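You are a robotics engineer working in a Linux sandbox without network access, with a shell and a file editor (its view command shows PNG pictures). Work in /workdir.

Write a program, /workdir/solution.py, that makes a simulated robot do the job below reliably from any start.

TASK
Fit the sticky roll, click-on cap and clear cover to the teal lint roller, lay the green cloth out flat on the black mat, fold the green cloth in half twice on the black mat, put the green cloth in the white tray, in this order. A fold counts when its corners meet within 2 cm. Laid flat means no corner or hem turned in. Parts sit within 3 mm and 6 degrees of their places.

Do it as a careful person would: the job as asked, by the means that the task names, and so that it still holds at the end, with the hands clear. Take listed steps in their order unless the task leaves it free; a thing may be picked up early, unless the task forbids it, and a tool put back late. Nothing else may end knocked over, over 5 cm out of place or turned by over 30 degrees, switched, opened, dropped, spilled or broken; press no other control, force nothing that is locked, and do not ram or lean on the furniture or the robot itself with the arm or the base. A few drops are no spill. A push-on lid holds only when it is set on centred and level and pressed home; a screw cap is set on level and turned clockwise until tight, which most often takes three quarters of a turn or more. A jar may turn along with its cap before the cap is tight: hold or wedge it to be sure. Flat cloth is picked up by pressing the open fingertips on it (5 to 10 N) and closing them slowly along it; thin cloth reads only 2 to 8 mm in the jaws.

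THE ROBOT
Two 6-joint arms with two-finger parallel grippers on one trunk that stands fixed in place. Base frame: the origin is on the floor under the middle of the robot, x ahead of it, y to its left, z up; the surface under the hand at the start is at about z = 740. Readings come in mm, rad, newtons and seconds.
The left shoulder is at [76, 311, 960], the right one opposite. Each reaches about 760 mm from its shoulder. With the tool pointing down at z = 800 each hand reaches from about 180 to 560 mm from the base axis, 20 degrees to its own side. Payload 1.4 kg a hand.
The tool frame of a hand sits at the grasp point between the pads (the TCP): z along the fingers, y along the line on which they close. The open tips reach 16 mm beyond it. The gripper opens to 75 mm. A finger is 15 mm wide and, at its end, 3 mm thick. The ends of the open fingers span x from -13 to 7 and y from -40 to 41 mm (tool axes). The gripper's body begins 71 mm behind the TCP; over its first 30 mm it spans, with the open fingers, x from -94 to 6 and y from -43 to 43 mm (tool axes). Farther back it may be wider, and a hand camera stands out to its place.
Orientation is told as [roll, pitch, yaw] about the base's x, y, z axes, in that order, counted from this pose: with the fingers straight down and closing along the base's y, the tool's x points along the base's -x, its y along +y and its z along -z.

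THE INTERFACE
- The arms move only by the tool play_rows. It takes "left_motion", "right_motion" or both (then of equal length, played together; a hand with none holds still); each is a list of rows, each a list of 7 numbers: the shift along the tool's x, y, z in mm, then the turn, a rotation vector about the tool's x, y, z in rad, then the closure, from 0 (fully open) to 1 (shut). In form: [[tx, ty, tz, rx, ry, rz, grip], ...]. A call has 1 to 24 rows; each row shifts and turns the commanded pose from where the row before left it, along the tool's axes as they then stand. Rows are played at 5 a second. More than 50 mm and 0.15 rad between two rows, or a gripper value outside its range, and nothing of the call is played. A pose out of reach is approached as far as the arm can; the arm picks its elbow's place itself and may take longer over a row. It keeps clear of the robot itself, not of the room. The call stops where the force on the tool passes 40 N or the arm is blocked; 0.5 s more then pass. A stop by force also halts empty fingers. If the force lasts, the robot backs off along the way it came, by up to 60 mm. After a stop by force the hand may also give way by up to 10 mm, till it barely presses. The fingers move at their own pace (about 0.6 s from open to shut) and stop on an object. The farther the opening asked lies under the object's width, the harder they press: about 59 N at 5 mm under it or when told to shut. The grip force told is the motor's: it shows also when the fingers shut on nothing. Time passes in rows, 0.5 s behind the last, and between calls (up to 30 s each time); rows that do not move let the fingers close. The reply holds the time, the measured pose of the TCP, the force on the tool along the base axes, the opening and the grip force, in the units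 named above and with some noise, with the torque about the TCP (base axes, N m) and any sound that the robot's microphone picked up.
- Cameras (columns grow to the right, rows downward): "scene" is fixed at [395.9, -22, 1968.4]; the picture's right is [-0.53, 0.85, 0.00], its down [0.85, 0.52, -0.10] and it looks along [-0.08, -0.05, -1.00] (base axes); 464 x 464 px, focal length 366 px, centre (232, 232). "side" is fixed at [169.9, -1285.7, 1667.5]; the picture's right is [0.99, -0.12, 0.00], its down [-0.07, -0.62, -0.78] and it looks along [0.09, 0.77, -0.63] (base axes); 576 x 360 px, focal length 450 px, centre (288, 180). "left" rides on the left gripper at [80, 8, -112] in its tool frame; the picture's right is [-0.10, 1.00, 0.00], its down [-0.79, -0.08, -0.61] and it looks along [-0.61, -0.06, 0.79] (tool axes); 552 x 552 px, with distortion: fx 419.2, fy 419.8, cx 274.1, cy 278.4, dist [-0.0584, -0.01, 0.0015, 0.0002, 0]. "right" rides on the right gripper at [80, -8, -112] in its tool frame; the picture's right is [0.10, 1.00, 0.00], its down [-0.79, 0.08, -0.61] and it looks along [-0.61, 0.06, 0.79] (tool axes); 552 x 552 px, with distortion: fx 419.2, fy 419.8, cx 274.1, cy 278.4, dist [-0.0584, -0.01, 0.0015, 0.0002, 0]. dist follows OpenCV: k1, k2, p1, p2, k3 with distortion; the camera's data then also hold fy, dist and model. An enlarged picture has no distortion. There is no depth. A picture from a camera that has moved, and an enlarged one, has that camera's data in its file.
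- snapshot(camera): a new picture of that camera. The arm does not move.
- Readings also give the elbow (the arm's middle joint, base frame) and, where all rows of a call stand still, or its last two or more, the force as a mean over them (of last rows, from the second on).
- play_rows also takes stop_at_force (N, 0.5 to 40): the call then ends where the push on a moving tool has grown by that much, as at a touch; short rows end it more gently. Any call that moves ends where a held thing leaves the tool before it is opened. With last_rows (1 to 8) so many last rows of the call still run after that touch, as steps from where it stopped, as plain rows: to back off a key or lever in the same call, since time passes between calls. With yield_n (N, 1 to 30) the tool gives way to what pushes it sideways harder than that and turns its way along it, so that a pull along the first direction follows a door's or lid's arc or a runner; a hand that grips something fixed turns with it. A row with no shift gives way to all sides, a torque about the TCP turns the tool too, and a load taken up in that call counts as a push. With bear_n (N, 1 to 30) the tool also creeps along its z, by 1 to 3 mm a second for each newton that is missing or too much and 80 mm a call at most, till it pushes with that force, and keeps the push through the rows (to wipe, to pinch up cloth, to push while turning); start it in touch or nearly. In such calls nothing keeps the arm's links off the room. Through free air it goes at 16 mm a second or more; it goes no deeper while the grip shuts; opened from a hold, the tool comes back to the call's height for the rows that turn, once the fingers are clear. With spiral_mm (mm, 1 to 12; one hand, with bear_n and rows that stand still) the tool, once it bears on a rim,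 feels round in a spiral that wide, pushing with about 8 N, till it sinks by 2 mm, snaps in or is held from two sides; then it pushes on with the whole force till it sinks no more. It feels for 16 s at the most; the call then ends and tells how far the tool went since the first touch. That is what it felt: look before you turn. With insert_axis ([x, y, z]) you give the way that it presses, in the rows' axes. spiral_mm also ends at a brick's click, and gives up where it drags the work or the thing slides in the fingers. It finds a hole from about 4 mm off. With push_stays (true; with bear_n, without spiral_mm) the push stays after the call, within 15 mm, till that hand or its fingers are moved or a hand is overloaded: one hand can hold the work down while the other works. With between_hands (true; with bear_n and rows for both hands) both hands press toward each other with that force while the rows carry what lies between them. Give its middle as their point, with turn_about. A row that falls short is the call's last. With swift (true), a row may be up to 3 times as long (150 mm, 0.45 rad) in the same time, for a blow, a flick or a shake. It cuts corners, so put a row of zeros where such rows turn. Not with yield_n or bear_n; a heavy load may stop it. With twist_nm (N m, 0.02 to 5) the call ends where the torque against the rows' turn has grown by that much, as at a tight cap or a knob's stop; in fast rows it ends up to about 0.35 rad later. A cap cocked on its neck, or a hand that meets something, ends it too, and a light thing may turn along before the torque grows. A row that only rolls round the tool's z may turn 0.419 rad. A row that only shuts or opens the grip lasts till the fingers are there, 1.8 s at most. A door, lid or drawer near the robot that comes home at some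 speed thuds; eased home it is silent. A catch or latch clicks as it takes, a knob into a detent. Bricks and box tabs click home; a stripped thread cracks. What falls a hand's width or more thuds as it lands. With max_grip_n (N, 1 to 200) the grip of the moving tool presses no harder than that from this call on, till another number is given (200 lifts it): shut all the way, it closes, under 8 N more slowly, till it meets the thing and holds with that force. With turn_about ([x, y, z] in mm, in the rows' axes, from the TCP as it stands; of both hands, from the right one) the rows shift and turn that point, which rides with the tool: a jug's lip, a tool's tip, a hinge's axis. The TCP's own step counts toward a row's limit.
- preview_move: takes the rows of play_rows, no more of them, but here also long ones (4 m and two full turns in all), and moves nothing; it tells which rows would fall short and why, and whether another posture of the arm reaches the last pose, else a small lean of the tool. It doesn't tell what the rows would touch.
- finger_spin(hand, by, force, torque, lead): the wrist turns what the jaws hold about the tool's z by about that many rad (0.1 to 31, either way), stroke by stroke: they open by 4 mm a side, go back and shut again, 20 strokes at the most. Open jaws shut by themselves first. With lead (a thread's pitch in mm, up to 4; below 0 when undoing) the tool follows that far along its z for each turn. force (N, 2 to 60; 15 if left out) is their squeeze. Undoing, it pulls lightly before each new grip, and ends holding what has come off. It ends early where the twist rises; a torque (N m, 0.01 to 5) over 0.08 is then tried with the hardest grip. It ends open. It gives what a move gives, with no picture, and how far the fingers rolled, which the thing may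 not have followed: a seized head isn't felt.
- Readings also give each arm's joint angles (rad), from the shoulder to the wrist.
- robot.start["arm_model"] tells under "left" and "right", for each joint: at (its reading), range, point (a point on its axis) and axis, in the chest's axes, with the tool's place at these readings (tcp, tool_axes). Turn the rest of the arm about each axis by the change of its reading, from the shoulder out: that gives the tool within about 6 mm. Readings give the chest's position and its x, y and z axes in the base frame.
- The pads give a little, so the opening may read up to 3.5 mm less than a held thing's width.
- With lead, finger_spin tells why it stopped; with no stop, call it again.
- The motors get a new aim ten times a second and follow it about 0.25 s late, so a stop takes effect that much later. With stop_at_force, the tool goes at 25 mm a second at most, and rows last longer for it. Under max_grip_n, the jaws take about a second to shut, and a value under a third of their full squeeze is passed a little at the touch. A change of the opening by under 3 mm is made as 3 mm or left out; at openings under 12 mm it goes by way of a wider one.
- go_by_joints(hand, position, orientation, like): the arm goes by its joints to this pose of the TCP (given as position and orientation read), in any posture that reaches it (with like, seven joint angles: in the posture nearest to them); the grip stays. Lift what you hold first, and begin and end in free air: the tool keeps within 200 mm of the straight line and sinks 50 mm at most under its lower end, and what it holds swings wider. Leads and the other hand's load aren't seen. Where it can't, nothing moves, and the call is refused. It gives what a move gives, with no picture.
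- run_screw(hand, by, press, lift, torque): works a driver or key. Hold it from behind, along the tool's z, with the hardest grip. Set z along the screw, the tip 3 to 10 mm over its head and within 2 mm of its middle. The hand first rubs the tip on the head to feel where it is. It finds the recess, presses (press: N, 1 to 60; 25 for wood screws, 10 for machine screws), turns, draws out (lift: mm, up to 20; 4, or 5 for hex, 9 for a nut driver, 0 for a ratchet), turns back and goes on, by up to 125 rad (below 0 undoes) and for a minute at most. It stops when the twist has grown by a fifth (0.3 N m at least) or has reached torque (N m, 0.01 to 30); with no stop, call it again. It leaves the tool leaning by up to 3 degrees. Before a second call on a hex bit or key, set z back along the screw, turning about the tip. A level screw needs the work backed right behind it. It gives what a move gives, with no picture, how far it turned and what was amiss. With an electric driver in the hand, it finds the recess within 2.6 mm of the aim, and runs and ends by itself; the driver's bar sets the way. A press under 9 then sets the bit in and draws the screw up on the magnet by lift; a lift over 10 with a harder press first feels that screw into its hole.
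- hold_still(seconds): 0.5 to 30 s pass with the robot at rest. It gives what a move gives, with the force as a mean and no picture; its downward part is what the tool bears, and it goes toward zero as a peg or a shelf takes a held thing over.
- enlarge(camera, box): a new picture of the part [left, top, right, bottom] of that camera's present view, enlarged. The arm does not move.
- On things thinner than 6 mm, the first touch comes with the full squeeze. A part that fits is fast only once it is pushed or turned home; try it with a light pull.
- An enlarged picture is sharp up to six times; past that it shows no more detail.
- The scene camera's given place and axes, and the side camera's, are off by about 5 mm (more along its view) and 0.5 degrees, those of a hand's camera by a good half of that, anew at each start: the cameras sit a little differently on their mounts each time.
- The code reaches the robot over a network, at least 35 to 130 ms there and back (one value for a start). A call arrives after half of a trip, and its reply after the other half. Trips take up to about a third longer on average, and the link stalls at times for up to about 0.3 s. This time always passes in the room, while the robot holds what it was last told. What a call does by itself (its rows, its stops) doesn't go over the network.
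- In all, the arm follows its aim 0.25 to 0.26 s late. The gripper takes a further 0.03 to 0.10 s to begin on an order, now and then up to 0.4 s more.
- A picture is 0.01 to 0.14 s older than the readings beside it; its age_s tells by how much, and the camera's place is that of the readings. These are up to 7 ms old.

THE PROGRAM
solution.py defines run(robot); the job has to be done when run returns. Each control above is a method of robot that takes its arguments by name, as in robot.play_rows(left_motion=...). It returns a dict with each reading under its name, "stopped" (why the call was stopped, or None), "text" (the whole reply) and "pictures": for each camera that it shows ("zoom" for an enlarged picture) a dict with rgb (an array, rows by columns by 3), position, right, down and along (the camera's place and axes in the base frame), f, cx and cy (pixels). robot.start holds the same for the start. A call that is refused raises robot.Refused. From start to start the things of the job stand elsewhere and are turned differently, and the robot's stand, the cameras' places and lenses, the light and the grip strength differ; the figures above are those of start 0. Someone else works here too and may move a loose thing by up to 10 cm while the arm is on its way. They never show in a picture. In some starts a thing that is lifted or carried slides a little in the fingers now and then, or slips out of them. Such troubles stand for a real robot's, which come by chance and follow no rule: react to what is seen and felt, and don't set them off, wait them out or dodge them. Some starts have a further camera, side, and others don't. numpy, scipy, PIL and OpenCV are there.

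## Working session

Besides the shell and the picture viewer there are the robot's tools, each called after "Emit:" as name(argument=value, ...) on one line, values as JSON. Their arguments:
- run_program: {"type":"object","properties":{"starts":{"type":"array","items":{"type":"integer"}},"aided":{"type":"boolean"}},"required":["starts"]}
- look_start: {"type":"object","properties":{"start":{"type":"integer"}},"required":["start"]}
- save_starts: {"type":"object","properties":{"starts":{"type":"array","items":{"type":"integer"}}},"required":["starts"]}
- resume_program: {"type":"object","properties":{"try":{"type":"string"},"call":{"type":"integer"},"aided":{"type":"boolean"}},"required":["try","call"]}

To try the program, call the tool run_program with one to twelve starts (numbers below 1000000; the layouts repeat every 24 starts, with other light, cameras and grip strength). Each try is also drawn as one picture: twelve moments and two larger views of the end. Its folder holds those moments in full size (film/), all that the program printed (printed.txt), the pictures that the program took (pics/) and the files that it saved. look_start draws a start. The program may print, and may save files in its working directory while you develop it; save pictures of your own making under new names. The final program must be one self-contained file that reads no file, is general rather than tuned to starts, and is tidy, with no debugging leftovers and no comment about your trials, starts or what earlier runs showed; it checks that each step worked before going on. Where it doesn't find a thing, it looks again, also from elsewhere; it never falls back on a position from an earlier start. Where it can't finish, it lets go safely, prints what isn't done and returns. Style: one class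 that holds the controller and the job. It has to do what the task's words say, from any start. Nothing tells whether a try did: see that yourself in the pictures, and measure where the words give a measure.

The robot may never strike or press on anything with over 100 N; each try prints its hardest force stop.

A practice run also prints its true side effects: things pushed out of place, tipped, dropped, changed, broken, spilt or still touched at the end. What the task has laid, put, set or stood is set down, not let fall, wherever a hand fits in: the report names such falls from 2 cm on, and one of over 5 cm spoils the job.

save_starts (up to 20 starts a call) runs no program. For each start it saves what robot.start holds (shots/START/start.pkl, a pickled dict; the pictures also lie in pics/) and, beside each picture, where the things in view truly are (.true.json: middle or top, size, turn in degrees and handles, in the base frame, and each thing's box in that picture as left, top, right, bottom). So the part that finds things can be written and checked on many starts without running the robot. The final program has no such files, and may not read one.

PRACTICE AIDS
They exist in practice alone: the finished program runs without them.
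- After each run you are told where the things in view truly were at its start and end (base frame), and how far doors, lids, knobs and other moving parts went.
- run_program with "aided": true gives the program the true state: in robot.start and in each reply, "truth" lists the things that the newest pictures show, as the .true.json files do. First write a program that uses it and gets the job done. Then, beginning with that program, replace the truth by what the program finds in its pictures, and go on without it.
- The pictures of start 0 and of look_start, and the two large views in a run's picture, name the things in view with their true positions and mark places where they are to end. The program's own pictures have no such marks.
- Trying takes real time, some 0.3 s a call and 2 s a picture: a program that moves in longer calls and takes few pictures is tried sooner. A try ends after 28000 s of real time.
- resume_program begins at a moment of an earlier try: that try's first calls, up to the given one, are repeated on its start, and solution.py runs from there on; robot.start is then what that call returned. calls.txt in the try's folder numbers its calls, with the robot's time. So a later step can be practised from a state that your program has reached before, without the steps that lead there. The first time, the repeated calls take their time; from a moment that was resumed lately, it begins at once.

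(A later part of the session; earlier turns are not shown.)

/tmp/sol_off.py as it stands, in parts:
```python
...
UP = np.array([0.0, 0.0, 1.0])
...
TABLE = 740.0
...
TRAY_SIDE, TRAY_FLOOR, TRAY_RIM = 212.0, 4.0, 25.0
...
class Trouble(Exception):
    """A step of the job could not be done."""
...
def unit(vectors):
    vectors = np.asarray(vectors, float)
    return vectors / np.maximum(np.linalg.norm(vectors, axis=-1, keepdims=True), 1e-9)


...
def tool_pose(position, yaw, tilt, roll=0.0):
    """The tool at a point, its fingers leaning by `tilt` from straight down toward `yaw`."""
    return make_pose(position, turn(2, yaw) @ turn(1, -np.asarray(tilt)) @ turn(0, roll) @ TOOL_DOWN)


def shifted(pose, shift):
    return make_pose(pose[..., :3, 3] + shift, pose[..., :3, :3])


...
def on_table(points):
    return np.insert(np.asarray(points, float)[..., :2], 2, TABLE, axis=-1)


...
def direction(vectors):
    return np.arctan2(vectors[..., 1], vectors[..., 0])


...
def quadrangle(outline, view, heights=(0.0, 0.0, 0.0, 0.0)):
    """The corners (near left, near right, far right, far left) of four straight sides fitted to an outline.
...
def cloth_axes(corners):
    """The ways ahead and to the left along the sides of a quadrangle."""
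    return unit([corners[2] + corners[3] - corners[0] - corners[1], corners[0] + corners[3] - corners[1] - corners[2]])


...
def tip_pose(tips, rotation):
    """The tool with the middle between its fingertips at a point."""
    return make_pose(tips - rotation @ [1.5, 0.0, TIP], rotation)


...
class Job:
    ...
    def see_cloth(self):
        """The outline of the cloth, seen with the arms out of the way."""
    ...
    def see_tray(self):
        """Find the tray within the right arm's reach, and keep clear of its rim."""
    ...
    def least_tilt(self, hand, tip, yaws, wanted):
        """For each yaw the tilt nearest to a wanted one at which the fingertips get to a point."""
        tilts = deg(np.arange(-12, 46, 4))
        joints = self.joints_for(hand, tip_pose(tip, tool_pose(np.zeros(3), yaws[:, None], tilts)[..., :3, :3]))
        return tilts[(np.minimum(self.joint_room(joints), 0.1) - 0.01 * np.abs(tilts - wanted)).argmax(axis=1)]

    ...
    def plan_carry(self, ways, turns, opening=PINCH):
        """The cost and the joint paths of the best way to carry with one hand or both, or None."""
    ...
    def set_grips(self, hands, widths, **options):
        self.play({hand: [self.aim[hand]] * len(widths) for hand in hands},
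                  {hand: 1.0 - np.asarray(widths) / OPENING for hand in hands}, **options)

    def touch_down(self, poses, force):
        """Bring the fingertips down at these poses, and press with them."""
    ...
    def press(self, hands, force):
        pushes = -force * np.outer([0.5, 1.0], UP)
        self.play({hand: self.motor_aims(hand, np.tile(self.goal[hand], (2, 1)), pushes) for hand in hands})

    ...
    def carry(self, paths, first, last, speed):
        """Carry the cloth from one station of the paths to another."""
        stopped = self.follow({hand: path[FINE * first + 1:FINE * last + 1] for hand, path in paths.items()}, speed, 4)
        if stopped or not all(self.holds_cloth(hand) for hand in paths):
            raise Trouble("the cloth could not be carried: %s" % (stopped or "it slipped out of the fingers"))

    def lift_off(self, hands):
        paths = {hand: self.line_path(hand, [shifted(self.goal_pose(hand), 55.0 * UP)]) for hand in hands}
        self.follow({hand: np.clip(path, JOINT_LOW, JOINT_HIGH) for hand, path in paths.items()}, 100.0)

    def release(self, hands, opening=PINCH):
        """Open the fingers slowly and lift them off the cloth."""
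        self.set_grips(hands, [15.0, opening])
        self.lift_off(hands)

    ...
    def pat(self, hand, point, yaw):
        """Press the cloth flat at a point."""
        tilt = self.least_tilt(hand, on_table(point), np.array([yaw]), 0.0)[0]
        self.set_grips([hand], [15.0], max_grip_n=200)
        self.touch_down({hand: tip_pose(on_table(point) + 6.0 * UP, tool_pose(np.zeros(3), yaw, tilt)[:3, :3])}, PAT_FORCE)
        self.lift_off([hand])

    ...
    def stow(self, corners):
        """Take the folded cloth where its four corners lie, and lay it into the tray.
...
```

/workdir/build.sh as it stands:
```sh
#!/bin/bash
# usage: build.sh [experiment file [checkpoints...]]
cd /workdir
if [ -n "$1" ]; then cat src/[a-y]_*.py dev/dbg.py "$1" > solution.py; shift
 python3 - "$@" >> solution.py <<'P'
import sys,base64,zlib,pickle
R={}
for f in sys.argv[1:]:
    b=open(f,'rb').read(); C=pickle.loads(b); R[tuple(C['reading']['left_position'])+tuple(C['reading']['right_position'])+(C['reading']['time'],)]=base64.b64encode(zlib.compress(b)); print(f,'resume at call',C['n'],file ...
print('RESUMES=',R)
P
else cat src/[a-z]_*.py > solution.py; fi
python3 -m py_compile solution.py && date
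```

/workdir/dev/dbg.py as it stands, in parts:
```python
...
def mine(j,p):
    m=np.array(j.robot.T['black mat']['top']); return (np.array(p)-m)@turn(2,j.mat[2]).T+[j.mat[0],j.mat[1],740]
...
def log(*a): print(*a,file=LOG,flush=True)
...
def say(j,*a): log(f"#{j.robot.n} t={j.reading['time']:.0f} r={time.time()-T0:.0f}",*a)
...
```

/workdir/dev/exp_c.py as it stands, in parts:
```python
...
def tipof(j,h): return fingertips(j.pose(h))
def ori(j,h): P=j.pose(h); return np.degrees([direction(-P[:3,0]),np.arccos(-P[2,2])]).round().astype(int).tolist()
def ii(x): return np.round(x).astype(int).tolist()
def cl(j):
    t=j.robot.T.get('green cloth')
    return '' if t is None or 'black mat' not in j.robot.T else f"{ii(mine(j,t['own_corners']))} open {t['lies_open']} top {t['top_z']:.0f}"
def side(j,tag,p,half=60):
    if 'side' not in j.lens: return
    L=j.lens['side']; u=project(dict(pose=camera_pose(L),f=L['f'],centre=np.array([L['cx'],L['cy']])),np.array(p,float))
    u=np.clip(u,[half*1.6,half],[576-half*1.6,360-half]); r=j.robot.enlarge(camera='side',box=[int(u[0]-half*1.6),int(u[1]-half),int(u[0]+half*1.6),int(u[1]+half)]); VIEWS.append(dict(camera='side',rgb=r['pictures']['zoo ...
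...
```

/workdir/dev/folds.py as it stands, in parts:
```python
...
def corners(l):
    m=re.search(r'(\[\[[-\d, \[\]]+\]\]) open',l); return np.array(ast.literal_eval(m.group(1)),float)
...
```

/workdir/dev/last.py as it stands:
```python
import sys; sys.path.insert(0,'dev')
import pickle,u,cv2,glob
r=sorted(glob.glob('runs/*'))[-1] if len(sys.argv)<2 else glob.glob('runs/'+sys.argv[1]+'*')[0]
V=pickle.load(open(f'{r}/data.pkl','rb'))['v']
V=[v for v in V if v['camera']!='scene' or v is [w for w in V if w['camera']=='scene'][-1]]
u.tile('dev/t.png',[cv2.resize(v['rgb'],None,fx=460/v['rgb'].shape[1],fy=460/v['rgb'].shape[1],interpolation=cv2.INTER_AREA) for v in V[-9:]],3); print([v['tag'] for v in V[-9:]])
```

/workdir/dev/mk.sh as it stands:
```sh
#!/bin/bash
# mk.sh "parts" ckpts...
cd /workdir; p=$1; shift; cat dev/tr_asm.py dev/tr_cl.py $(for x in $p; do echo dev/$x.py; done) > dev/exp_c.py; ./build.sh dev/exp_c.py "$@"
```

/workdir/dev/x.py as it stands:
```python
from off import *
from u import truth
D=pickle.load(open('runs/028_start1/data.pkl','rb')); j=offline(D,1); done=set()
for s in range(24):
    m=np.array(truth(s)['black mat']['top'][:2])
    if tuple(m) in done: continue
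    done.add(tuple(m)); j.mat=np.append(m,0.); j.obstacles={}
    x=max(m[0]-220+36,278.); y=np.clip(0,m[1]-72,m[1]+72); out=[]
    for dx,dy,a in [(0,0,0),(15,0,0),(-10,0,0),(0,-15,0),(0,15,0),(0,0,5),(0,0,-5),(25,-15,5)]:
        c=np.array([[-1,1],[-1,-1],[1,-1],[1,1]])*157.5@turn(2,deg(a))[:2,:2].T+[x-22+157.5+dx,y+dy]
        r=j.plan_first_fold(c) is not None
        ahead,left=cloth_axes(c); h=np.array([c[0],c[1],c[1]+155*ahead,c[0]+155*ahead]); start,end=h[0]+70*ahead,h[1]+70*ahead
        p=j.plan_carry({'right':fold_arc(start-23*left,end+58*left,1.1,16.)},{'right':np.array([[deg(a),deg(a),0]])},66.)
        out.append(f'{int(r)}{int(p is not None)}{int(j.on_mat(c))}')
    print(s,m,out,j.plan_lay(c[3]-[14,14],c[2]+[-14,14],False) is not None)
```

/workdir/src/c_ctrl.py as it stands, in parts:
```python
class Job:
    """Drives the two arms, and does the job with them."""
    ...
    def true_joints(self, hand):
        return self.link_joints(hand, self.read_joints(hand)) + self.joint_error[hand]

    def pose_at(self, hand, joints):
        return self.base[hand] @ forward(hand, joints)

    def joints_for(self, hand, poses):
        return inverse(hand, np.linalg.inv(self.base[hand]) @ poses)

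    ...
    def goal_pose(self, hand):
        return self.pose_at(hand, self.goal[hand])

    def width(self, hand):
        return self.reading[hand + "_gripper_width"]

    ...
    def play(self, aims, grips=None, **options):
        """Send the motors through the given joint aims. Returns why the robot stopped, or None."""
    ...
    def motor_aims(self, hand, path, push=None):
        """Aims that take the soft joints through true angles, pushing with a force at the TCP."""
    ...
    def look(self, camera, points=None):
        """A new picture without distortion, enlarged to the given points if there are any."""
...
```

```bash
cd /workdir; python3 dev/sd.py '06[4-9]*' '07*'; cut -c1-200 runs/07[3-6]*/log.txt | grep -v tray
```

```text
065_start0  40.0 10.0 0.0 0.0 8.0 60.0 0.5     w7.6 z745 | x[1 0 -3] y[0 -1 -7]      | x[1 -1 -9] y[3 -4 -14]    14->23 [ 291. -512.] 
066_start21 40.0 10.0 0.0 0.0 8.0 60.0 0.5     w6.0 z747 | x[0 0 0] y[1 1 -4]        | x[1 0 -2] y[0 -5 -10]     20->25 [ 302. -512.] 
067_start0  50.0 7.0 0.1 1.0 8.0 60.0 0.5      w6.5 z745 | x[0 -1 0] y[0 0 -3]       | x[1 1 0] y[-10 -8 -10]    14->16 [ 294. -521.] 
068_start21 50.0 7.0 0.1 1.0 8.0 60.0 0.5      w6.7 z747 | x[0 0 3] y[1 0 -3]        | x[2 3 0] y[-4 -9 -13]     20->26 [ 327. -507.] 
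069_start0  50.0 7.0 0.1 1.8 8.0 60.0 0.5      w6.5 z744 | x[1 0 0] y[0 1 1]         | x[2 -1 -6] y[2 -4 -8]     14->16 [ 301. -518.] 
070_start21 50.0 7.0 0.1 1.8 8.0 60.0 0.5      w7.2 z747 | x[0 1 3] y[1 0 -2]        | x[2 4 0] y[-4 -8 -13]     20->26 [ 327. -511.] 
071_start0  50.0 7.0 0.1 1.0 8.0 190.0 0.5     w6.5 z745 | x[1 0 0] y[0 1 0]         | x[0 -5 -10] y[12 11 7]    14->19 [ 308. -518.] 
072_start21 50.0 7.0 0.1 1.0 8.0 190.0 0.5     w6.7 z747 | x[1 1 4] y[1 0 -3]        | x[4 11 9] y[14 18 15]     20->32 [ 332. -517.] 
073_start0  50.0 7.0 0.1 1.2 8.0 105.0 0.46    w6.5 z744 | x[1 0 0] y[1 1 2]         | x[2 0 -7] y[3 -1 -9]      14->21 [ 306. -531.] 
074_start21 50.0 7.0 0.1 1.2 8.0 105.0 0.46    w7.2 z751 | x[1 1 1] y[0 0 -4]        | x[1 2 -2] y[0 -4 -14]     20->30 [ 315. -533.] 
075_start0  50.0 7.0 0.1 1.2 8.0 55.0 0.46 22.0 w6.5 z747 | x[0 0 0] y[1 2 1]         | x[2 1 -3] y[5 -4 -5]      14->13 [ 307. -500.] 
076_start21 50.0 7.0 0.1 1.2 8.0 55.0 0.46 22.0 w7.2 z748 | x[0 0 1] y[1 0 -7]        | x[1 3 -3] y[-4 -11 -21]   20->33 [ 323. -502.] 
VARIANT 50.0 7.0 0.1 1.2 8.0 105.0 0.46
#268 t=445 r=14  down [332, -123, 743] [[268, 9, 755], [269, 20, 748], [264, 7, 746], [267, 12, 742]] open 0.26 top 774
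#270 t=447 r=19  pinch ['stow'] 6.5 [334, -106, 744] [-2, 6] [[265, 4, 754], [266, 14, 748], [262, 1, 745], [264, 5, 742]] open 0.23 top 781
#271 t=452 r=32   carry 3 [(6.5, [372, -421, 842])] [[305, -364, 752], [308, -354, 743], [304, -368, 746], [306, -365, 743]] open 0.15 top 873
#272 t=456 r=43   carry 6 [(6.5, [373, -631, 766])] [[300, -542, 757], [309, -523, 753], [305, -532, 750], [307, -531, 747]] open 0.21 top 800
#274 t=459 r=48  released [[301, -541, 757], [309, -522, 753], [306, -531, 750], [307, -529, 747]] open 0.27 top 775
VARIANT 50.0 7.0 0.1 1.2 8.0 105.0 0.46
#359 t=636 r=14  down [350, -133, 744] [[272, 5, 755], [264, -9, 752], [264, -3, 747], [271, -15, 756]] open 0.27 top 777
#361 t=639 r=19  pinch ['stow'] 7.2 [351, -115, 751] [4, 6] [[273, 2, 755], [265, -12, 751], [264, -6, 746], [272, -22, 755]] open 0.24 top 779
#362 t=644 r=30   carry 3 [(6.7, [386, -419, 843])] [[322, -347, 752], [312, -360, 749], [312, -356, 744], [319, -372, 754]] open 0.15 top 869
#363 t=648 r=40   carry 6 [(6.7, [387, -630, 770])] [[320, -524, 759], [311, -533, 756], [311, -527, 751], [316, -554, 760]] open 0.22 top 797
#365 t=650 r=45  released [[321, -522, 759], [312, -532, 757], [311, -526, 752], [316, -552, 759]] open 0.27 top 783
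VARIANT 50.0 7.0 0.1 1.2 8.0 55.0 0.46 22.0
#268 t=445 r=14  down [334, -125, 742] [[268, 9, 755], [269, 20, 748], [264, 7, 746], [267, 12, 742]] open 0.26 top 773
#270 t=448 r=20  pinch ['stow'] 6.5 [328, -106, 747] [-2, 5] [[267, 12, 754], [268, 24, 748], [263, 10, 745], [266, 14, 742]] open 0.24 top 780
#271 t=452 r=28   carry 3 [(6.5, [371, -433, 792])] [[304, -334, 754], [306, -322, 748], [301, -335, 746], [303, -331, 742]] open 0.21 top 824
#272 t=456 r=36   carry 6 [(6.5, [374, -646, 762])] [[303, -534, 758], [308, -522, 754], [305, -526, 750], [305, -526, 747]] open 0.24 top 795
#273 t=457 r=40  back [[303, -511, 758], [308, -500, 753], [305, -504, 750], [305, -504, 747]] open 0.23 top 789
#275 t=460 r=47  released [[305, -507, 758], [310, -495, 753], [306, -499, 750], [307, -499, 747]] open 0.26 top 775
VARIANT 50.0 7.0 0.1 1.2 8.0 55.0 0.46 22.0
#359 t=636 r=14  down [350, -132, 744] [[272, 5, 755], [264, -9, 752], [264, -3, 747], [271, -15, 756]] open 0.27 top 778
#361 t=639 r=19  pinch ['stow'] 7.2 [348, -117, 748] [4, 5] [[272, 2, 756], [264, -11, 751], [264, -6, 747], [272, -25, 755]] open 0.24 top 782
#362 t=644 r=27   carry 3 [(7.2, [387, -431, 795])] [[329, -313, 755], [320, -325, 752], [320, -319, 747], [325, -341, 755]] open 0.21 top 823
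#363 t=647 r=34   carry 6 [(7.2, [387, -640, 767])] [[331, -509, 760], [321, -516, 756], [320, -505, 751], [324, -539, 760]] open 0.24 top 795
#364 t=648 r=37  back [[330, -494, 760], [320, -500, 756], [319, -490, 751], [323, -523, 759]] open 0.24 top 789
#366 t=651 r=41  released [[330, -493, 760], [320, -500, 756], [319, -490, 751], [323, -523, 759]] open 0.26 top 781
```

```bash
cd /workdir && cat > dev/e14.py <<'E'
def TC(j): return mine(j,j.robot.T['green cloth']['own_corners'])
def slide(j,h,p,d,force,pile,yaw=0.,opening=15.):
    tilt=j.least_tilt(h,on_table(p),np.array([yaw]),0.0)[0]; R=tool_pose(np.zeros(3),yaw,tilt)[:3,:3]
    j.set_grips([h],[opening],max_grip_n=200)
    pose=tip_pose(on_table(p)+pile*UP,R)
    j.touch_down({h:pose},force); t0=tipof(j,h); c1=TC(j)
    goal=t0[:2]+d
    for k in range(4):
        miss=goal-tipof(j,h)[:2]
        if k and miss@unit(d)<2.: break
        path=j.joints_for(h,np.array([shifted(j.goal_pose(h),np.append(miss*s,0)) for s in (.33,.67,1.)]))
        j.play({h:j.motor_aims(h,path,-force*UP)})
    t1=tipof(j,h); c2=TC(j)
    j.goal[h]=j.true_joints(h); j.lift_off([h])
    return t0,t1,c1,c2,k
@guarded
def run(j):
    o=np.argsort(TC(j)[:,2]+[0,0,0,0]); o=ORDER[int(j.robot.n>300)]
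    for d,force,ins in VARS:
        c0=TC(j)[o]; p=c0[3,:2]+ins; d=np.array(d,float)
        t0,t1,c1,c2,k=slide(j,'right',p,d,force,6.); c3=TC(j)[o]
        f=lambda c:str(ii((c-c0)[:,:2])).replace(', ',' ')
        log('SLIDE',d,force,ins,'hand',ii((t1-t0)[:2]),'z',ii([t0[2],t1[2]]),k,'pressed',f(c1[o]),'slid',f(c2[o]),'end',f(c3))
    j.see_cloth()
ORDER=[[3,2,1,0],[2,1,0,3]]
VARS=[((0,12),4.,(25,-25)),((-10,0),4.,(25,-25)),((0,-12),4.,(25,-25)),((10,0),4.,(25,-25)),((0,12),8.,(25,-25)),((0,-12),8.,(25,-70)),((0,12),1.,(25,-25)),((10,0),4.,(80,-25))]
E
dev/mk.sh "m_f2 m_st e14" runs/062_start0/ck_f2.pkl runs/063_start21/ck_f2.pkl
```

```text
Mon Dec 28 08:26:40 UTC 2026runs/062_start0/ck_f2.pkl resume at call 261
runs/063_start21/ck_f2.pkl resume at call 352
```

Emit:
resume_program(try="062_start0", call=261, aided=true)

```text
start 0: the program ran to its end; ended at 536 s after 78 calls; force stops 0; side effects: none; picture: runs/077_start0/film.png
truly, at the start (base frame, mm): teal lint roller middle [488.0, 79.0, 832.0], turned -100.0 degrees; sticky roll middle [644.0, 99.0, 790.0], turned -118.0 degrees; clear cover middle [478.0, 184.0, 800.0], turned -87.0 degrees; click-on cap middle [652.0, 204.0, 746.0], turned 73.0 degrees; green cloth middle [329.0, 167.0, 762.0], its own corners [[237.0, 199.0, 747.0], [329.0, 122.0, 741.0], [275.0, 91.0, 776.0], [427.0, 289.0, 746.0]], 23% lying open; black mat top [475.0, -205.0, 740.0], turned -90.0 degrees; cloth tray top [385.0, -585.0, 744.0], turned -90.0 degrees
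truly, at the end (base frame, mm): teal lint roller middle [483.0, 439.0, 832.0], turned -54.0 degrees; clear cover middle [484.0, 440.0, 874.0], turned -50.0 degrees; green cloth middle [342.0, -54.0, 749.0], its own corners [[269.0, 19.0, 755.0], [271.0, 30.0, 748.0], [267.0, 17.0, 746.0], [270.0, 22.0, 742.0]], 27% lying open; black mat top [475.0, -205.0, 740.0], turned -90.0 degrees; cloth tray top [385.0, -585.0, 744.0], turned -90.0 degrees; white tray middle [385.0, -585.0, 752.0], turned -90.0 degrees
```

Emit:
resume_program(try="063_start21", call=352, aided=true)

```text
start 21: the program ran to its end; ended at 722 s after 76 calls; force stops 0; side effects: none; picture: runs/078_start21/film.png
truly, at the start (base frame, mm): teal lint roller middle [490.0, 96.0, 832.0], turned -78.0 degrees; sticky roll middle [697.0, 91.0, 790.0], turned 96.0 degrees; clear cover middle [603.0, 72.0, 800.0], turned -51.0 degrees; click-on cap middle [537.0, 201.0, 746.0], turned 129.0 degrees; green cloth middle [345.0, 120.0, 763.0], its own corners [[259.0, 162.0, 743.0], [342.0, 78.0, 741.0], [270.0, 74.0, 766.0], [437.0, 245.0, 744.0]], 23% lying open; black mat top [475.0, -205.0, 740.0], turned -90.0 degrees; cloth tray top [385.0, -585.0, 744.0], turned -90.0 degrees
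truly, at the end (base frame, mm): teal lint roller middle [498.0, 336.0, 832.0], turned -47.0 degrees; clear cover middle [497.0, 335.0, 874.0], turned -21.0 degrees; green cloth middle [347.0, -68.0, 749.0], its own corners [[272.0, 9.0, 756.0], [264.0, -5.0, 752.0], [264.0, 1.0, 747.0], [269.0, -12.0, 756.0]], 27% lying open; black mat top [475.0, -205.0, 740.0], turned -90.0 degrees; cloth tray top [385.0, -585.0, 744.0], turned -90.0 degrees; white tray middle [385.0, -585.0, 752.0], turned -90.0 degrees
```

```bash
cd /workdir; cut -c1-260 runs/07[7-8]*/log.txt | grep -v tray
```

```text
SLIDE [ 0. 12.] 4.0 (25, -25) hand [-1, 11] z [747, 747] 3 pressed [[0 0] [1 0] [0 0] [1 0]] slid [[-2 10] [-1 10] [-2 10] [-2 10]] end [[-2 10] [-2 10] [-2 10] [-2 10]]
SLIDE [-10.   0.] 4.0 (25, -25) hand [-8, 3] z [747, 748] 3 pressed [[0 0] [0 0] [0 1] [0 0]] slid [[-8 4] [-7 3] [-8 4] [-8 3]] end [[-8 3] [-8 3] [-8 3] [-9 3]]
SLIDE [  0. -12.] 4.0 (25, -25) hand [2, -10] z [747, 748] 3 pressed [[0 0] [0 0] [0 0] [1 -1]] slid [[2 -8] [2 -9] [1 -8] [2 -9]] end [[0 -9] [1 -9] [0 -9] [0 -8]]
SLIDE [10.  0.] 4.0 (25, -25) hand [9, -1] z [747, 747] 3 pressed [[0 0] [0 0] [0 1] [1 -1]] slid [[7 -1] [7 -1] [7 0] [9 -2]] end [[7 -1] [6 -1] [6 0] [7 -1]]
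SLIDE [ 0. 12.] 8.0 (25, -25) hand [-2, 10] z [746, 746] 3 pressed [[0 0] [0 0] [0 0] [1 -1]] slid [[-3 8] [-3 8] [-2 7] [-2 6]] end [[-3 7] [-3 7] [-3 7] [-4 7]]
SLIDE [  0. -12.] 8.0 (25, -70) hand [2, -12] z [746, 747] 3 pressed [[-1 0] [0 0] [0 -1] [1 -1]] slid [[0 -10] [0 -11] [0 -12] [1 -12]] end [[-1 -10] [-1 -10] [-1 -11] [-1 -11]]
SLIDE [ 0. 12.] 1.0 (25, -25) hand [0, 11] z [748, 748] 2 pressed [[0 0] [0 0] [0 0] [1 -1]] slid [[-1 11] [-1 10] [-1 11] [0 10]] end [[-1 11] [0 11] [0 11] [0 11]]
SLIDE [10.  0.] 4.0 (80, -25) hand [9, -1] z [747, 747] 3 pressed [[0 0] [0 0] [0 0] [0 0]] slid [[7 1] [6 1] [7 1] [6 1]] end [[7 1] [6 1] [6 1] [6 1]]
SLIDE [ 0. 12.] 4.0 (25, -25) hand [-3, 11] z [748, 748] 3 pressed [[-1 0] [-1 0] [0 -2] [0 -1]] slid [[-4 10] [-4 10] [-4 8] [-4 9]] end [[-3 10] [-3 11] [-3 11] [-3 10]]
SLIDE [-10.   0.] 4.0 (25, -25) hand [-10, 2] z [748, 749] 2 pressed [[-1 0] [-1 -1] [0 -3] [-1 -1]] slid [[-11 3] [-11 2] [-11 0] [-11 2]] end [[-10 3] [-10 2] [-10 2] [-11 3]]
SLIDE [  0. -12.] 4.0 (25, -25) hand [1, -12] z [748, 749] 3 pressed [[0 -1] [-1 -1] [0 -3] [1 -2]] slid [[1 -12] [1 -11] [1 -14] [2 -13]] end [[0 -12] [0 -12] [-1 -12] [0 -12]]
SLIDE [10.  0.] 4.0 (25, -25) hand [8, -2] z [748, 749] 3 pressed [[-1 0] [-1 0] [0 -2] [0 -1]] slid [[6 -3] [6 -3] [7 -5] [7 -4]] end [[5 -3] [6 -2] [5 -2] [6 -3]]
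SLIDE [ 0. 12.] 8.0 (25, -25) hand [-3, 10] z [747, 748] 3 pressed [[0 0] [-2 -1] [0 -3] [-1 -1]] slid [[-3 7] [-4 6] [-2 3] [-3 6]] end [[-2 8] [-3 7] [-2 7] [-3 8]]
SLIDE [  0. -12.] 8.0 (25, -70) hand [1, -11] z [747, 749] 3 pressed [[0 0] [1 0] [0 0] [0 -2]] slid [[-2 -10] [0 -9] [-2 -9] [-1 -11]] end [[-2 -10] [-1 -9] [-2 -9] [-2 -10]]
SLIDE [ 0. 12.] 1.0 (25, -25) hand [-2, 10] z [749, 749] 2 pressed [[1 -1] [0 -1] [1 -3] [1 -2]] slid [[0 9] [-1 8] [1 7] [0 8]] end [[1 9] [1 9] [2 9] [1 9]]
SLIDE [10.  0.] 4.0 (80, -25) hand [9, -2] z [748, 748] 3 pressed [[0 1] [0 0] [0 0] [0 0]] slid [[8 0] [8 0] [8 -1] [8 0]] end [[9 1] [8 0] [9 0] [8 0]]
```

```bash
cd /workdir && grep -l "drag \[" runs/*/log.txt; for f in $(grep -l "drag \[" runs/*/log.txt); do echo $f; grep "drag \[" $f | cut -c1-170; done; sed -n 14,30p dev/e4.py | cut -c1-250
```

```text
runs/029_start1/log.txt
runs/031_start1/log.txt
runs/032_start1/log.txt
runs/029_start1/log.txt
#257 t=458 r=563 left 14 -0.045 7 w 3.1 3.1 top 757 F 9 z 741.0 off -0.4 hand 2 drag [-9, -14, -5, -4] slope -0.047 -0.036
#266 t=469 r=583 left 14 -0.045 12 w 2.8 2.8 top 755 F 13 z 739.9 off 0.4 hand 7 drag [-8, -4, -8, -8] slope -0.036 -0.009
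#275 t=481 r=604 left 14 0 7 w 2.0 2.0 top 755 F 7 z 739.7 off 0.7 hand 5 drag [0, 0, -11, -7] slope 0.005 0.028
#284 t=492 r=625 left 14 0 12 w 3.1 3.1 top 756 F 13 z 739.6 off 0.3 hand 8 drag [-10, -8, 0, -1] slope -0.002 0.042
#293 t=504 r=648 left 14 0.045 7 w 3.1 3.1 top 757 F 7 z 739.0 off 0.2 hand 7 drag [-2, -1, -8, -10] slope 0.044 0.081
#302 t=516 r=672 left 14 0.045 12 w 3.1 3.1 top 757 F 12 z 739.1 off 0.3 hand 8 drag [-7, -11, 0, -1] slope 0.042 0.080
#311 t=528 r=692 left 28 -0.045 7 w 2.8 2.8 top 758 F 8 z 740.9 off 0.3 hand 3 drag [-12, -11, -9, -11] slope -0.043 -0.028
#320 t=540 r=712 left 28 -0.045 12 w 3.1 3.1 top 762 F 13 z 739.4 off 0.2 hand 4 drag [-1, 1, -18, 0] slope -0.036 -0.018
#329 t=551 r=730 left 28 0 7 w 2.0 1.7 top 755 F 7 z 740.5 off -2.0 hand 2 drag [-19, -20, -1, -6] slope -0.002 0.007
#338 t=563 r=748 left 28 0 12 w 2.8 2.8 top 762 F 12 z 739.2 off 0.2 hand -1 drag [-1, 1, -12, -8] slope 0.001 0.003
#347 t=574 r=765 left 28 0.045 7 w 1.7 1.7 top 755 F 10 z 741.2 off -1.1 hand -2 drag [-18, -21, -2, -3] slope 0.043 0.034
#356 t=586 r=785 left 28 0.045 12 w 3.1 3.1 top 758 F 14 z 740.1 off 0.1 hand -3 drag [-16, -12, -20, -22] slope 0.044 0.029
#367 t=609 r=816 right 14 -0.045 7 w 0.6 0.6 top 754 F 2 z 743.1 off -0.8 hand -0 drag [-14, -16, 0, 0] slope -0.050 -0.047
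#376 t=621 r=836 right 14 -0.045 12 w 2.8 2.5 top 754 F 13 z 741.1 off -0.4 hand 6 drag [-8, -10, -10, -8] slope -0.041 -0.014
#385 t=632 r=857 right 14 0 7 w 2.8 2.8 top 756 F 9 z 740.7 off -2.4 hand 7 drag [0, -1, -11, -16] slope 0.001 0.025
#394 t=644 r=880 right 14 0 12 w 3.1 2.8 top 756 F 14 z 740.7 off -0.8 hand 11 drag [-11, -10, -3, 0] slope -0.005 0.031
#403 t=656 r=900 right 14 0.045 7 w 2.5 2.5 top 756 F 7 z 740.2 off -1.3 hand 7 drag [0, -2, -11, -11] slope 0.046 0.075
#413 t=668 r=921 right 14 0.045 12 w 2.2 2.2 top 774 F 2 z 741.4 off -0.1 hand 2 drag [-11, 0, -2, 0] slope 0.044 0.054
#422 t=679 r=941 right 28 -0.045 7 w 2.0 1.7 top 753 F 9 z 742.0 off -1.6 hand 2 drag [-2, -5, -7, -7] slope -0.046 -0.037
#431 t=691 r=960 right 28 -0.045 12 w 2.5 2.5 top 754 F 14 z 741.1 off -2.3 hand 5 drag [1, -1, -12, -15] slope -0.047 -0.032
#440 t=703 r=981 right 28 0 7 w 3.1 2.8 top 756 F 9 z 741.3 off -0.2 hand 2 drag [-10, -9, -1, 1] slope -0.002 0.004
#449 t=714 r=1003 right 28 0 12 w 2.5 2.5 top 758 F 13 z 740.6 off -2.7 hand 2 drag [-3, -6, -10, -13] slope -0.005 0.001
#459 t=727 r=1023 right 28 0.045 7 w 0.0 0.0 top 754 F 12 z 742.5 off -1.2 hand -3 drag [0, 1, 0, 0] slope 0.043 0.031
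#468 t=738 r=1044 right 28 0.045 12 w 3.1 3.1 top 757 F 15 z 741.3 off -2.4 hand -3 drag [-19, -21, -26, -21] slope 0.040 0.032
runs/031_start1/log.txt
#280 t=496 r=77 1 40 1.0 11.5 0 w 3.1 3.1 top 770 F 13 z 739.4 off -0.9 hand 13 drag [-3, -4, 10, 9] dz 1.3
#289 t=509 r=100 -1 40 1.0 11.5 0 w 4.2 2.8 top 762 F 15 z 742.1 off -2.2 hand 7 drag [-1, -15, -21, -8] dz 0.8
#298 t=522 r=124 1 40 1.0 17 1 w 3.6 3.4 top 764 F 17 z 738.1 off 5.7 hand 11 drag [-2, -4, -4, -4] dz 1.8
#307 t=535 r=148 -1 40 1.0 17 1 w 4.5 3.1 top 765 F 20 z 741.9 off -2.1 hand 12 drag [-14, -11, -9, -10] dz 0.8
#316 t=548 r=171 1 40 3.0 11.5 2 w 2.5 2.2 top 764 F 13 z 741.4 off 23.1 hand -6 drag [-3, -8, -9, -1] dz 2.8
#325 t=561 r=192 -1 40 3.0 11.5 2 w 9.8 4.5 top 768 F 13 z 740.9 off -0.8 hand 9 drag [-7, -4, -2, -1] dz 3.0
#338 t=582 r=221 1 40 3.0 17 0 w 3.9 3.6 top 773 F 17 z 738.1 off 2.7 hand 13 drag [-4, -5, 26, 10] dz 3.2
#347 t=594 r=240 -1 40 3.0 17 0 w 7.3 3.1 top 768 F 18 z 741.1 off -1.7 hand 7 drag [-10, -14, -20, -17] dz 2.9
#356 t=607 r=264 1 40 5.0 11.5 1 w 7.6 6.7 top 764 F 14 z 739.2 off 8.9 hand 4 drag [-7, -9, -9, -11] dz 5.0
#365 t=620 r=285 -1 40 5.0 11.5 1 w 4.2 4.2 top 764 F 14 z 742.0 off -0.7 hand 5 drag [-11, -10, -11, -11] dz 4.8
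#375 t=634 r=309 1 40 5.0 17 2 w 0.0 0.0 top 762 F 19 z 743.1 off 18.0 hand -10 drag [-1, 0, -2, 0] dz 4.2
#384 t=646 r=330 -1 40 5.0 17 2 w 10.1 9.8 top 769 F 19 z 741.5 off -1.4 hand 1 drag [-11, -11, -9, -10] dz 4.7
#397 t=668 r=358 1 52 1.0 11.5 0 w 7.3 7.0 top 763 F 14 z 740.0 off 1.7 hand 12 drag [-5, -6, 11, 7] dz 1.2
#406 t=680 r=378 -1 52 1.0 11.5 0 w 2.2 2.2 top 771 F 16 z 742.1 off -1.5 hand 15 drag [-4, 39, -12, -9] dz 1.1
#415 t=694 r=398 1 52 1.0 17 1 w 7.0 7.0 top 762 F 17 z 739.3 off 0.1 hand 20 drag [0, -1, 0, -1] dz 1.3
#424 t=706 r=417 -1 52 1.0 17 1 w 3.9 3.9 top 768 F 19 z 741.4 off -1.5 hand 17 drag [-1, 4, -5, -4] dz 1.5
#433 t=719 r=437 1 52 3.0 11.5 2 w 2.5 2.5 top 762 F 11 z 738.4 off -0.4 hand 13 drag [-6, -7, -6, -7] dz 3.2
#442 t=732 r=458 -1 52 3.0 11.5 2 w 9.2 4.8 top 768 F 14 z 740.9 off 1.0 hand 14 drag [-3, -4, -4, -4] dz 3.0
#455 t=753 r=490 1 52 3.0 17 0 w 6.2 6.2 top 764 F 2 z 741.0 off 0.2 hand 5 drag [-14, -16, -8, -6] dz 3.1
#464 t=766 r=512 -1 52 3.0 17 0 w 6.2 3.1 top 762 F 18 z 741.2 off -1.3 hand 7 drag [-18, -16, -21, -20] dz 3.2
#473 t=780 r=536 1 52 5.0 11.5 1 w 4.8 4.8 top 764 F 12 z 739.7 off -0.8 hand 8 drag [-14, -15, -14, -17] dz 5.2
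#482 t=793 r=561 -1 52 5.0 11.5 1 w 3.4 3.1 top 785 F 14 z 742.1 off -1.7 hand 12 drag [7, 8, -11, -11] dz 4.7
#491 t=806 r=585 1 52 5.0 17 2 w 3.4 3.4 top 766 F 18 z 739.0 off 1.7 hand 9 drag [-16, -18, -19, -15] dz 4.7
#500 t=819 r=609 -1 52 5.0 17 2 w 5.9 5.6 top 767 F 20 z 741.4 off -2.0 hand 10 drag [-13, -12, -9, -9] dz 4.7
runs/032_start1/log.txt
#281 t=495 r=94 1 (75, 24, 3, '') 0 w 8.7 6.7 z [60, 65] hand 18 drag [9, 2, -14, -13]
#291 t=511 r=130 -1 (75, 24, 3, '') 0 w 7.0 6.7 z [63, 73] hand 18 drag [-14, -14, -1, -5]
#305 t=536 r=173 1 (56, 40, 0, '') 1 w 8.4 6.4 z [18, 49] hand 2 drag [3, -2, -18, -18]
#315 t=551 r=207 -1 (56, 40, 0, '') 1 w 7.3 6.2 z [71, 67] hand 15 drag [-1, -1, -2, -2]
#330 t=576 r=253 1 (44, 14, 3.5, 'slow') 2 w 5.3 5.3 z [2, 53] hand -17 drag [2, -8, -20, -21]
#341 t=593 r=283 -1 (44, 14, 3.5, 'slow') 2 w 5.3 2.8 z [50, 33] hand 10 drag [-3, -2, 0, 0]
#356 t=618 r=326 1 (44, 14, 3.5, 'roll') 0 w 3.1 3.1 z [5, 59] hand -1 drag [22, 6, -10, -18]
#368 t=636 r=355 -1 (44, 14, 3.5, 'roll') 0 w 3.1 3.1 z [62, 73] hand 8 drag [3, 4, 2, -3]
#382 t=661 r=397 1 (60, 22, 3, '') 1 w 6.2 5.6 z [69, 48] hand 13 drag [6, -10, -2, 2]
#392 t=676 r=423 -1 (60, 22, 3, '') 1 w 5.9 4.8 z [80, 93] hand 12 drag [-6, -2, -9, -13]
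#406 t=700 r=462 1 (75, 50, 0, '') 2 w 6.4 6.4 z [63, 46] hand -1 drag [7, 7, -28, -27]
#416 t=716 r=492 -1 (75, 50, 0, '') 2 w 5.9 5.3 z [42, 52] hand 19 drag [-2, -4, -3, -1]
#431 t=740 r=535 1 (44, 8, 10, '') 0 w 5.0 4.5 z [2, 36] hand -1 drag [11, 9, -19, -12]
#441 t=755 r=554 -1 (44, 8, 10, '') 0 w 0.0 0.0 z [6, 8] hand -22 drag [0, 0, 0, 0]
#455 t=779 r=594 1 (75, 24, 3, '') 1 w 10.4 7.8 z [63, 37] hand 18 drag [5, -7, -9, -9]
#465 t=795 r=625 -1 (75, 24, 3, '') 1 w 5.6 4.5 z [67, 84] hand 14 drag [-16, -12, -4, -6]
#479 t=820 r=665 1 (56, 40, 0, '') 2 w 7.0 6.7 z [47, 36] hand 7 drag [6, 0, -8, -6]
#489 t=835 r=699 -1 (56, 40, 0, '') 2 w 5.6 5.3 z [45, 57] hand 5 drag [-7, -11, 0, -8]
#504 t=862 r=753 1 (44, 14, 3.5, 'slow') 0 w 7.3 7.0 z [61, 59] hand 11 drag [18, 1, -2, -1]
#515 t=878 r=791 -1 (44, 14, 3.5, 'slow') 0 w 4.5 4.2 z [74, 86] hand 11 drag [23, 6, 2, -1]
#530 t=903 r=839 1 (44, 14, 3.5, 'roll') 1 w 9.5 5.9 z [60, 48] hand 6 drag [-6, -9, -9, -6]
#541 t=919 r=869 -1 (44, 14, 3.5, 'roll') 1 w 4.2 3.9 z [89, 95] hand 8 drag [13, 3, -13, -14]
#555 t=943 r=905 1 (60, 22, 3, '') 2 w 6.2 6.2 z [57, 37] hand -12 drag [-10, -18, -19, -18]
#565 t=959 r=933 -1 (60, 22, 3, '') 2 w 3.9 3.9 z [64, 90] hand 14 drag [-10, -11, -10, -10]
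#579 t=983 r=975 1 (75, 50, 0, '') 0 w 6.2 5.9 z [56, 28] hand 1 drag [22, 15, -28, -27]
#589 t=999 r=1007 -1 (75, 50, 0, '') 0 w 7.3 6.7 z [81, 105] hand 18 drag [27, 16, -7, 0]
#603 t=1022 r=1037 1 (44, 8, 10, '') 1 w 0.0 0.0 z [12, 3] hand -9 drag [11, 8, 0, 0]
#613 t=1038 r=1061 -1 (44, 8, 10, '') 1 w 1.4 1.1 z [3, 64] hand -6 drag [-21, -24, -19, -22]
    return f"w {w} {w2} z {ii(z)} hand {(t1-t0)[:2]@inward:.0f} drag {ii(((c1-c0)@inward)[np.argsort(c0@inward)])}"
@guarded
def run(j):
    c,_=quadrangle(j.see_cloth(),j.view)
    try: c=j.first_fold(c)
    except Trouble as t: log(t)
    V=[(75,24,3,''),(56,40,0,''),(44,14,3.5,'slow'),(44,14,3.5,'roll'),(60,22,3,''),(75,50,0,''),(44,8,10,'')]
    for k in range(14):
        opening,inset,dz,mode=V[k%7]
        c,_=quadrangle(j.see_cloth(),j.view,(3,5,12,5)); j.obstacles.pop('cloth',None)
        for sd in (1,-1):
            a,b=(c[0],c[3]) if sd>0 else (c[1],c[2]); inward=unit(b-a)[::-1]*[1,-1]*sd
            p=a+(b-a)*(.35,.48,.6)[k%3]+inward*inset
            say(j,sd,V[k%7],k%3,trial(j,'right',p,inward,dz/opening,11.5,opening,mode))
    j.see_cloth()
```

```bash
cd /workdir && grep -m1 "checkpoint f2" runs/061_start0/log.txt runs/061_start21/log.txt; cat > dev/m_s3.py <<'E'
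def stow3(self, corners, depth=56., opening=75., force=11.5, reverse=8., pat=False, pics=False):
    self.see_tray(); log('VARIANT',depth,opening,force,reverse,pat); h='right'
    inward = unit(np.sum(cloth_axes(corners), axis=0))
    diagonal = np.linalg.norm(corners[3] - corners[1])
    start, hanging, yaw = corners[1] + depth * inward, diagonal - depth, self.tray[2] + np.pi / 4
    back = np.array([np.cos(yaw), np.sin(yaw)])
    end = self.tray[:2] - (diagonal / 2 - depth + 2.0) * back
    way = np.array([[*start, 5, 0], [*start, 25, 0], [*(start + 0.5 * hanging * inward), 0.6 * hanging, 0],
                    [*(start + 0.7 * hanging * inward), hanging + 50, 0], [*(end + 0.95 * hanging * back), hanging + 50, 1],
                    [*(end + 0.9 * hanging * back), hanging + 5, 1], [*(end + 0.6 * hanging * back), 0.75 * hanging, 1],
                    [*(end + 15.0 * back), 40, 1], [*end, TRAY_FLOOR + 8.0, 1]]) + [0, 0, TABLE, 0]
    plan = self.plan_carry({"right": way}, {"right": np.array([[direction(inward), yaw, 0.0]])})
    if plan is None: raise Trouble("the tray is out of reach")
    self.set_grips([h],[opening],max_grip_n=200)
    self.touch_down({h: self.pose_at(h, plan[1][h][0])}, force); say(self,' down',ii(tipof(self,h)),cl(self))
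    self.set_grips([h],[0.],max_grip_n=50); say(self," pinch ['stow']",self.width(h),ii(tipof(self,h)),ori(self,h),cl(self))
    if pics: self.look(h); side(self,'p',[*start,760],30)
    self.carry(plan[1], 0, 4, 150.0)
    if pics: side(self,'p',tipof(self,h)-70*UP,50)
    self.carry(plan[1], 4, 8, 120.0)
    if pics: side(self,'p',[*self.tray[:2],760],45)
    if reverse:
        self.press([h],reverse); self.set_grips([h],np.linspace(15,opening,6),max_grip_n=200); say(self,' opened',ii(tipof(self,h)),cl(self)); self.lift_off([h])
    else: self.release(plan[1], 60.0)
    if pics: side(self,'p',[*self.tray[:2],760],45)
    if pat: self.pat("right", end - 5.0 * back, yaw)
    self.see_cloth()
Job.stow=stow3
E
cat > dev/e13.py <<'E'
@guarded
def run(j):
    c,_=quadrangle(j.see_cloth(),j.view,(4,5,16,16))
    j.stow(c,pics=True)
E
dev/mk.sh "m_s3 e13" runs/061_start0/ck_see257.pkl runs/061_start21/ck_see350.pkl; ls runs/061_start21/ck_see3*
```

```text
runs/061_start0/log.txt:checkpoint f2 at call 257
runs/061_start21/log.txt:checkpoint f2 at call 350
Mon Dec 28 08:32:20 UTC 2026
runs/061_start21/ck_see303.pkl
runs/061_start21/ck_see327.pkl
runs/061_start21/ck_see350.pkl
runs/061_start21/ck_see374.pkl
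runs/061_start21/ck_see376.pkl
runs/061_start21/ck_see389.pklruns/061_start0/ck_see257.pkl resume at call 257
runs/061_start21/ck_see350.pkl resume at call 350
```

Emit:
resume_program(try="061_start0", call=257, aided=true)

```text
start 0: the program ran to its end; ended at 466 s after 24 calls; force stops 0; side effects: none; picture: runs/079_start0/film.png
truly, at the start (base frame, mm): teal lint roller middle [488.0, 79.0, 832.0], turned -100.0 degrees; sticky roll middle [644.0, 99.0, 790.0], turned -118.0 degrees; clear cover middle [478.0, 184.0, 800.0], turned -87.0 degrees; click-on cap middle [652.0, 204.0, 746.0], turned 73.0 degrees; green cloth middle [329.0, 167.0, 762.0], its own corners [[237.0, 199.0, 747.0], [329.0, 122.0, 741.0], [275.0, 91.0, 776.0], [427.0, 289.0, 746.0]], 23% lying open; black mat top [475.0, -205.0, 740.0], turned -90.0 degrees; cloth tray top [385.0, -585.0, 744.0], turned -90.0 degrees
truly, at the end (base frame, mm): teal lint roller middle [483.0, 439.0, 832.0], turned -54.0 degrees; clear cover middle [484.0, 440.0, 874.0], turned -50.0 degrees; green cloth middle [406.0, -577.0, 759.0], its own corners [[420.0, -423.0, 743.0], [346.0, -672.0, 746.0], [316.0, -673.0, 753.0], [309.0, -657.0, 768.0]], 32% lying open; black mat top [475.0, -205.0, 740.0], turned -90.0 degrees; cloth tray top [385.0, -585.0, 744.0], turned -90.0 degrees; white tray middle [385.0, -585.0, 752.0], turned -90.0 degrees
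```

Emit:
resume_program(try="061_start21", call=350, aided=true)

```text
start 21: the program ran to its end; ended at 667 s after 24 calls; force stops 0; side effects: none; picture: runs/080_start21/film.png
truly, at the start (base frame, mm): teal lint roller middle [490.0, 96.0, 832.0], turned -78.0 degrees; sticky roll middle [697.0, 91.0, 790.0], turned 96.0 degrees; clear cover middle [603.0, 72.0, 800.0], turned -51.0 degrees; click-on cap middle [537.0, 201.0, 746.0], turned 129.0 degrees; green cloth middle [345.0, 120.0, 763.0], its own corners [[259.0, 162.0, 743.0], [342.0, 78.0, 741.0], [270.0, 74.0, 766.0], [437.0, 245.0, 744.0]], 23% lying open; black mat top [475.0, -205.0, 740.0], turned -90.0 degrees; cloth tray top [385.0, -585.0, 744.0], turned -90.0 degrees
truly, at the end (base frame, mm): teal lint roller middle [498.0, 336.0, 832.0], turned -47.0 degrees; clear cover middle [497.0, 335.0, 874.0], turned -21.0 degrees; green cloth middle [387.0, -562.0, 760.0], its own corners [[292.0, -648.0, 753.0], [297.0, -652.0, 759.0], [298.0, -651.0, 764.0], [389.0, -444.0, 742.0]], 30% lying open; black mat top [475.0, -205.0, 740.0], turned -90.0 degrees; cloth tray top [385.0, -585.0, 744.0], turned -90.0 degrees; white tray middle [385.0, -585.0, 752.0], turned -90.0 degrees
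```

```bash
cd /workdir; python3 dev/sd.py '079*' '08*'; cut -c1-200 runs/079*/log.txt runs/08*/log.txt | grep -v tray; python3 dev/last.py
```

```text
079_start0  56.0 75.0 11.5 8.0 False           w7.6 z744 | x[3 3 6] y[4 5 16]        | x[-75 -110 -115] y[-251 -250 -243] 9->271 [ 340. -605.] 
080_start21 56.0 75.0 11.5 8.0 False           w8.2 z748 | x[3 3 -1] y[8 18 16]      | x[-93 -92 -89] y[-201 -204 -211] 8->227 [ 321. -597.] 
VARIANT 56.0 75.0 11.5 8.0 False
#266 t=441 r=58  down [303, -239, 745] [[265, -277, 744], [265, -275, 748], [270, -277, 753], [268, -268, 757]] open 0.26 top 773
#267 t=444 r=66  pinch ['stow'] 7.6 [305, -241, 744] [44, 3] [[265, -280, 751], [268, -274, 763], [273, -275, 773], [274, -255, 778]] open 0.2 top 778
#271 t=450 r=89   carry 4 [(7.2, [446, -509, 953])] [[417, -469, 742], [419, -542, 921], [415, -550, 970], [412, -523, 980]] open 0.15 top 980
#273 t=454 r=102   carry 8 [(7.2, [341, -624, 753])] [[409, -426, 742], [324, -654, 746], [311, -666, 771], [309, -640, 783]] open 0.26 top 797
#276 t=458 r=113  opened [333, -618, 749] [[413, -422, 743], [337, -669, 746], [311, -670, 766], [309, -654, 776]] open 0.31 top 790
VARIANT 56.0 75.0 11.5 8.0 False
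#359 t=644 r=67  down [333, -242, 748] [[296, -285, 745], [300, -286, 748], [298, -278, 754], [299, -282, 742]] open 0.27 top 767
#360 t=647 r=73  pinch ['stow'] 8.2 [333, -242, 748] [52, 4] [[300, -284, 764], [304, -275, 775], [298, -269, 778], [300, -289, 746]] open 0.2 top 779
#364 t=653 r=91   carry 4 [(7.7, [459, -505, 956])] [[416, -539, 960], [420, -531, 972], [419, -526, 980], [423, -467, 742]] open 0.15 top 985
#366 t=657 r=101   carry 8 [(7.7, [355, -623, 756])] [[313, -657, 765], [319, -651, 774], [318, -645, 784], [391, -444, 742]] open 0.25 top 794
#369 t=660 r=108  opened [359, -628, 754] [[301, -649, 757], [305, -649, 764], [306, -647, 769], [390, -444, 742]] open 0.29 top 793
['361 ', '362 p', '365 p', '367 p', '371 p', '374 see_cloth']
```

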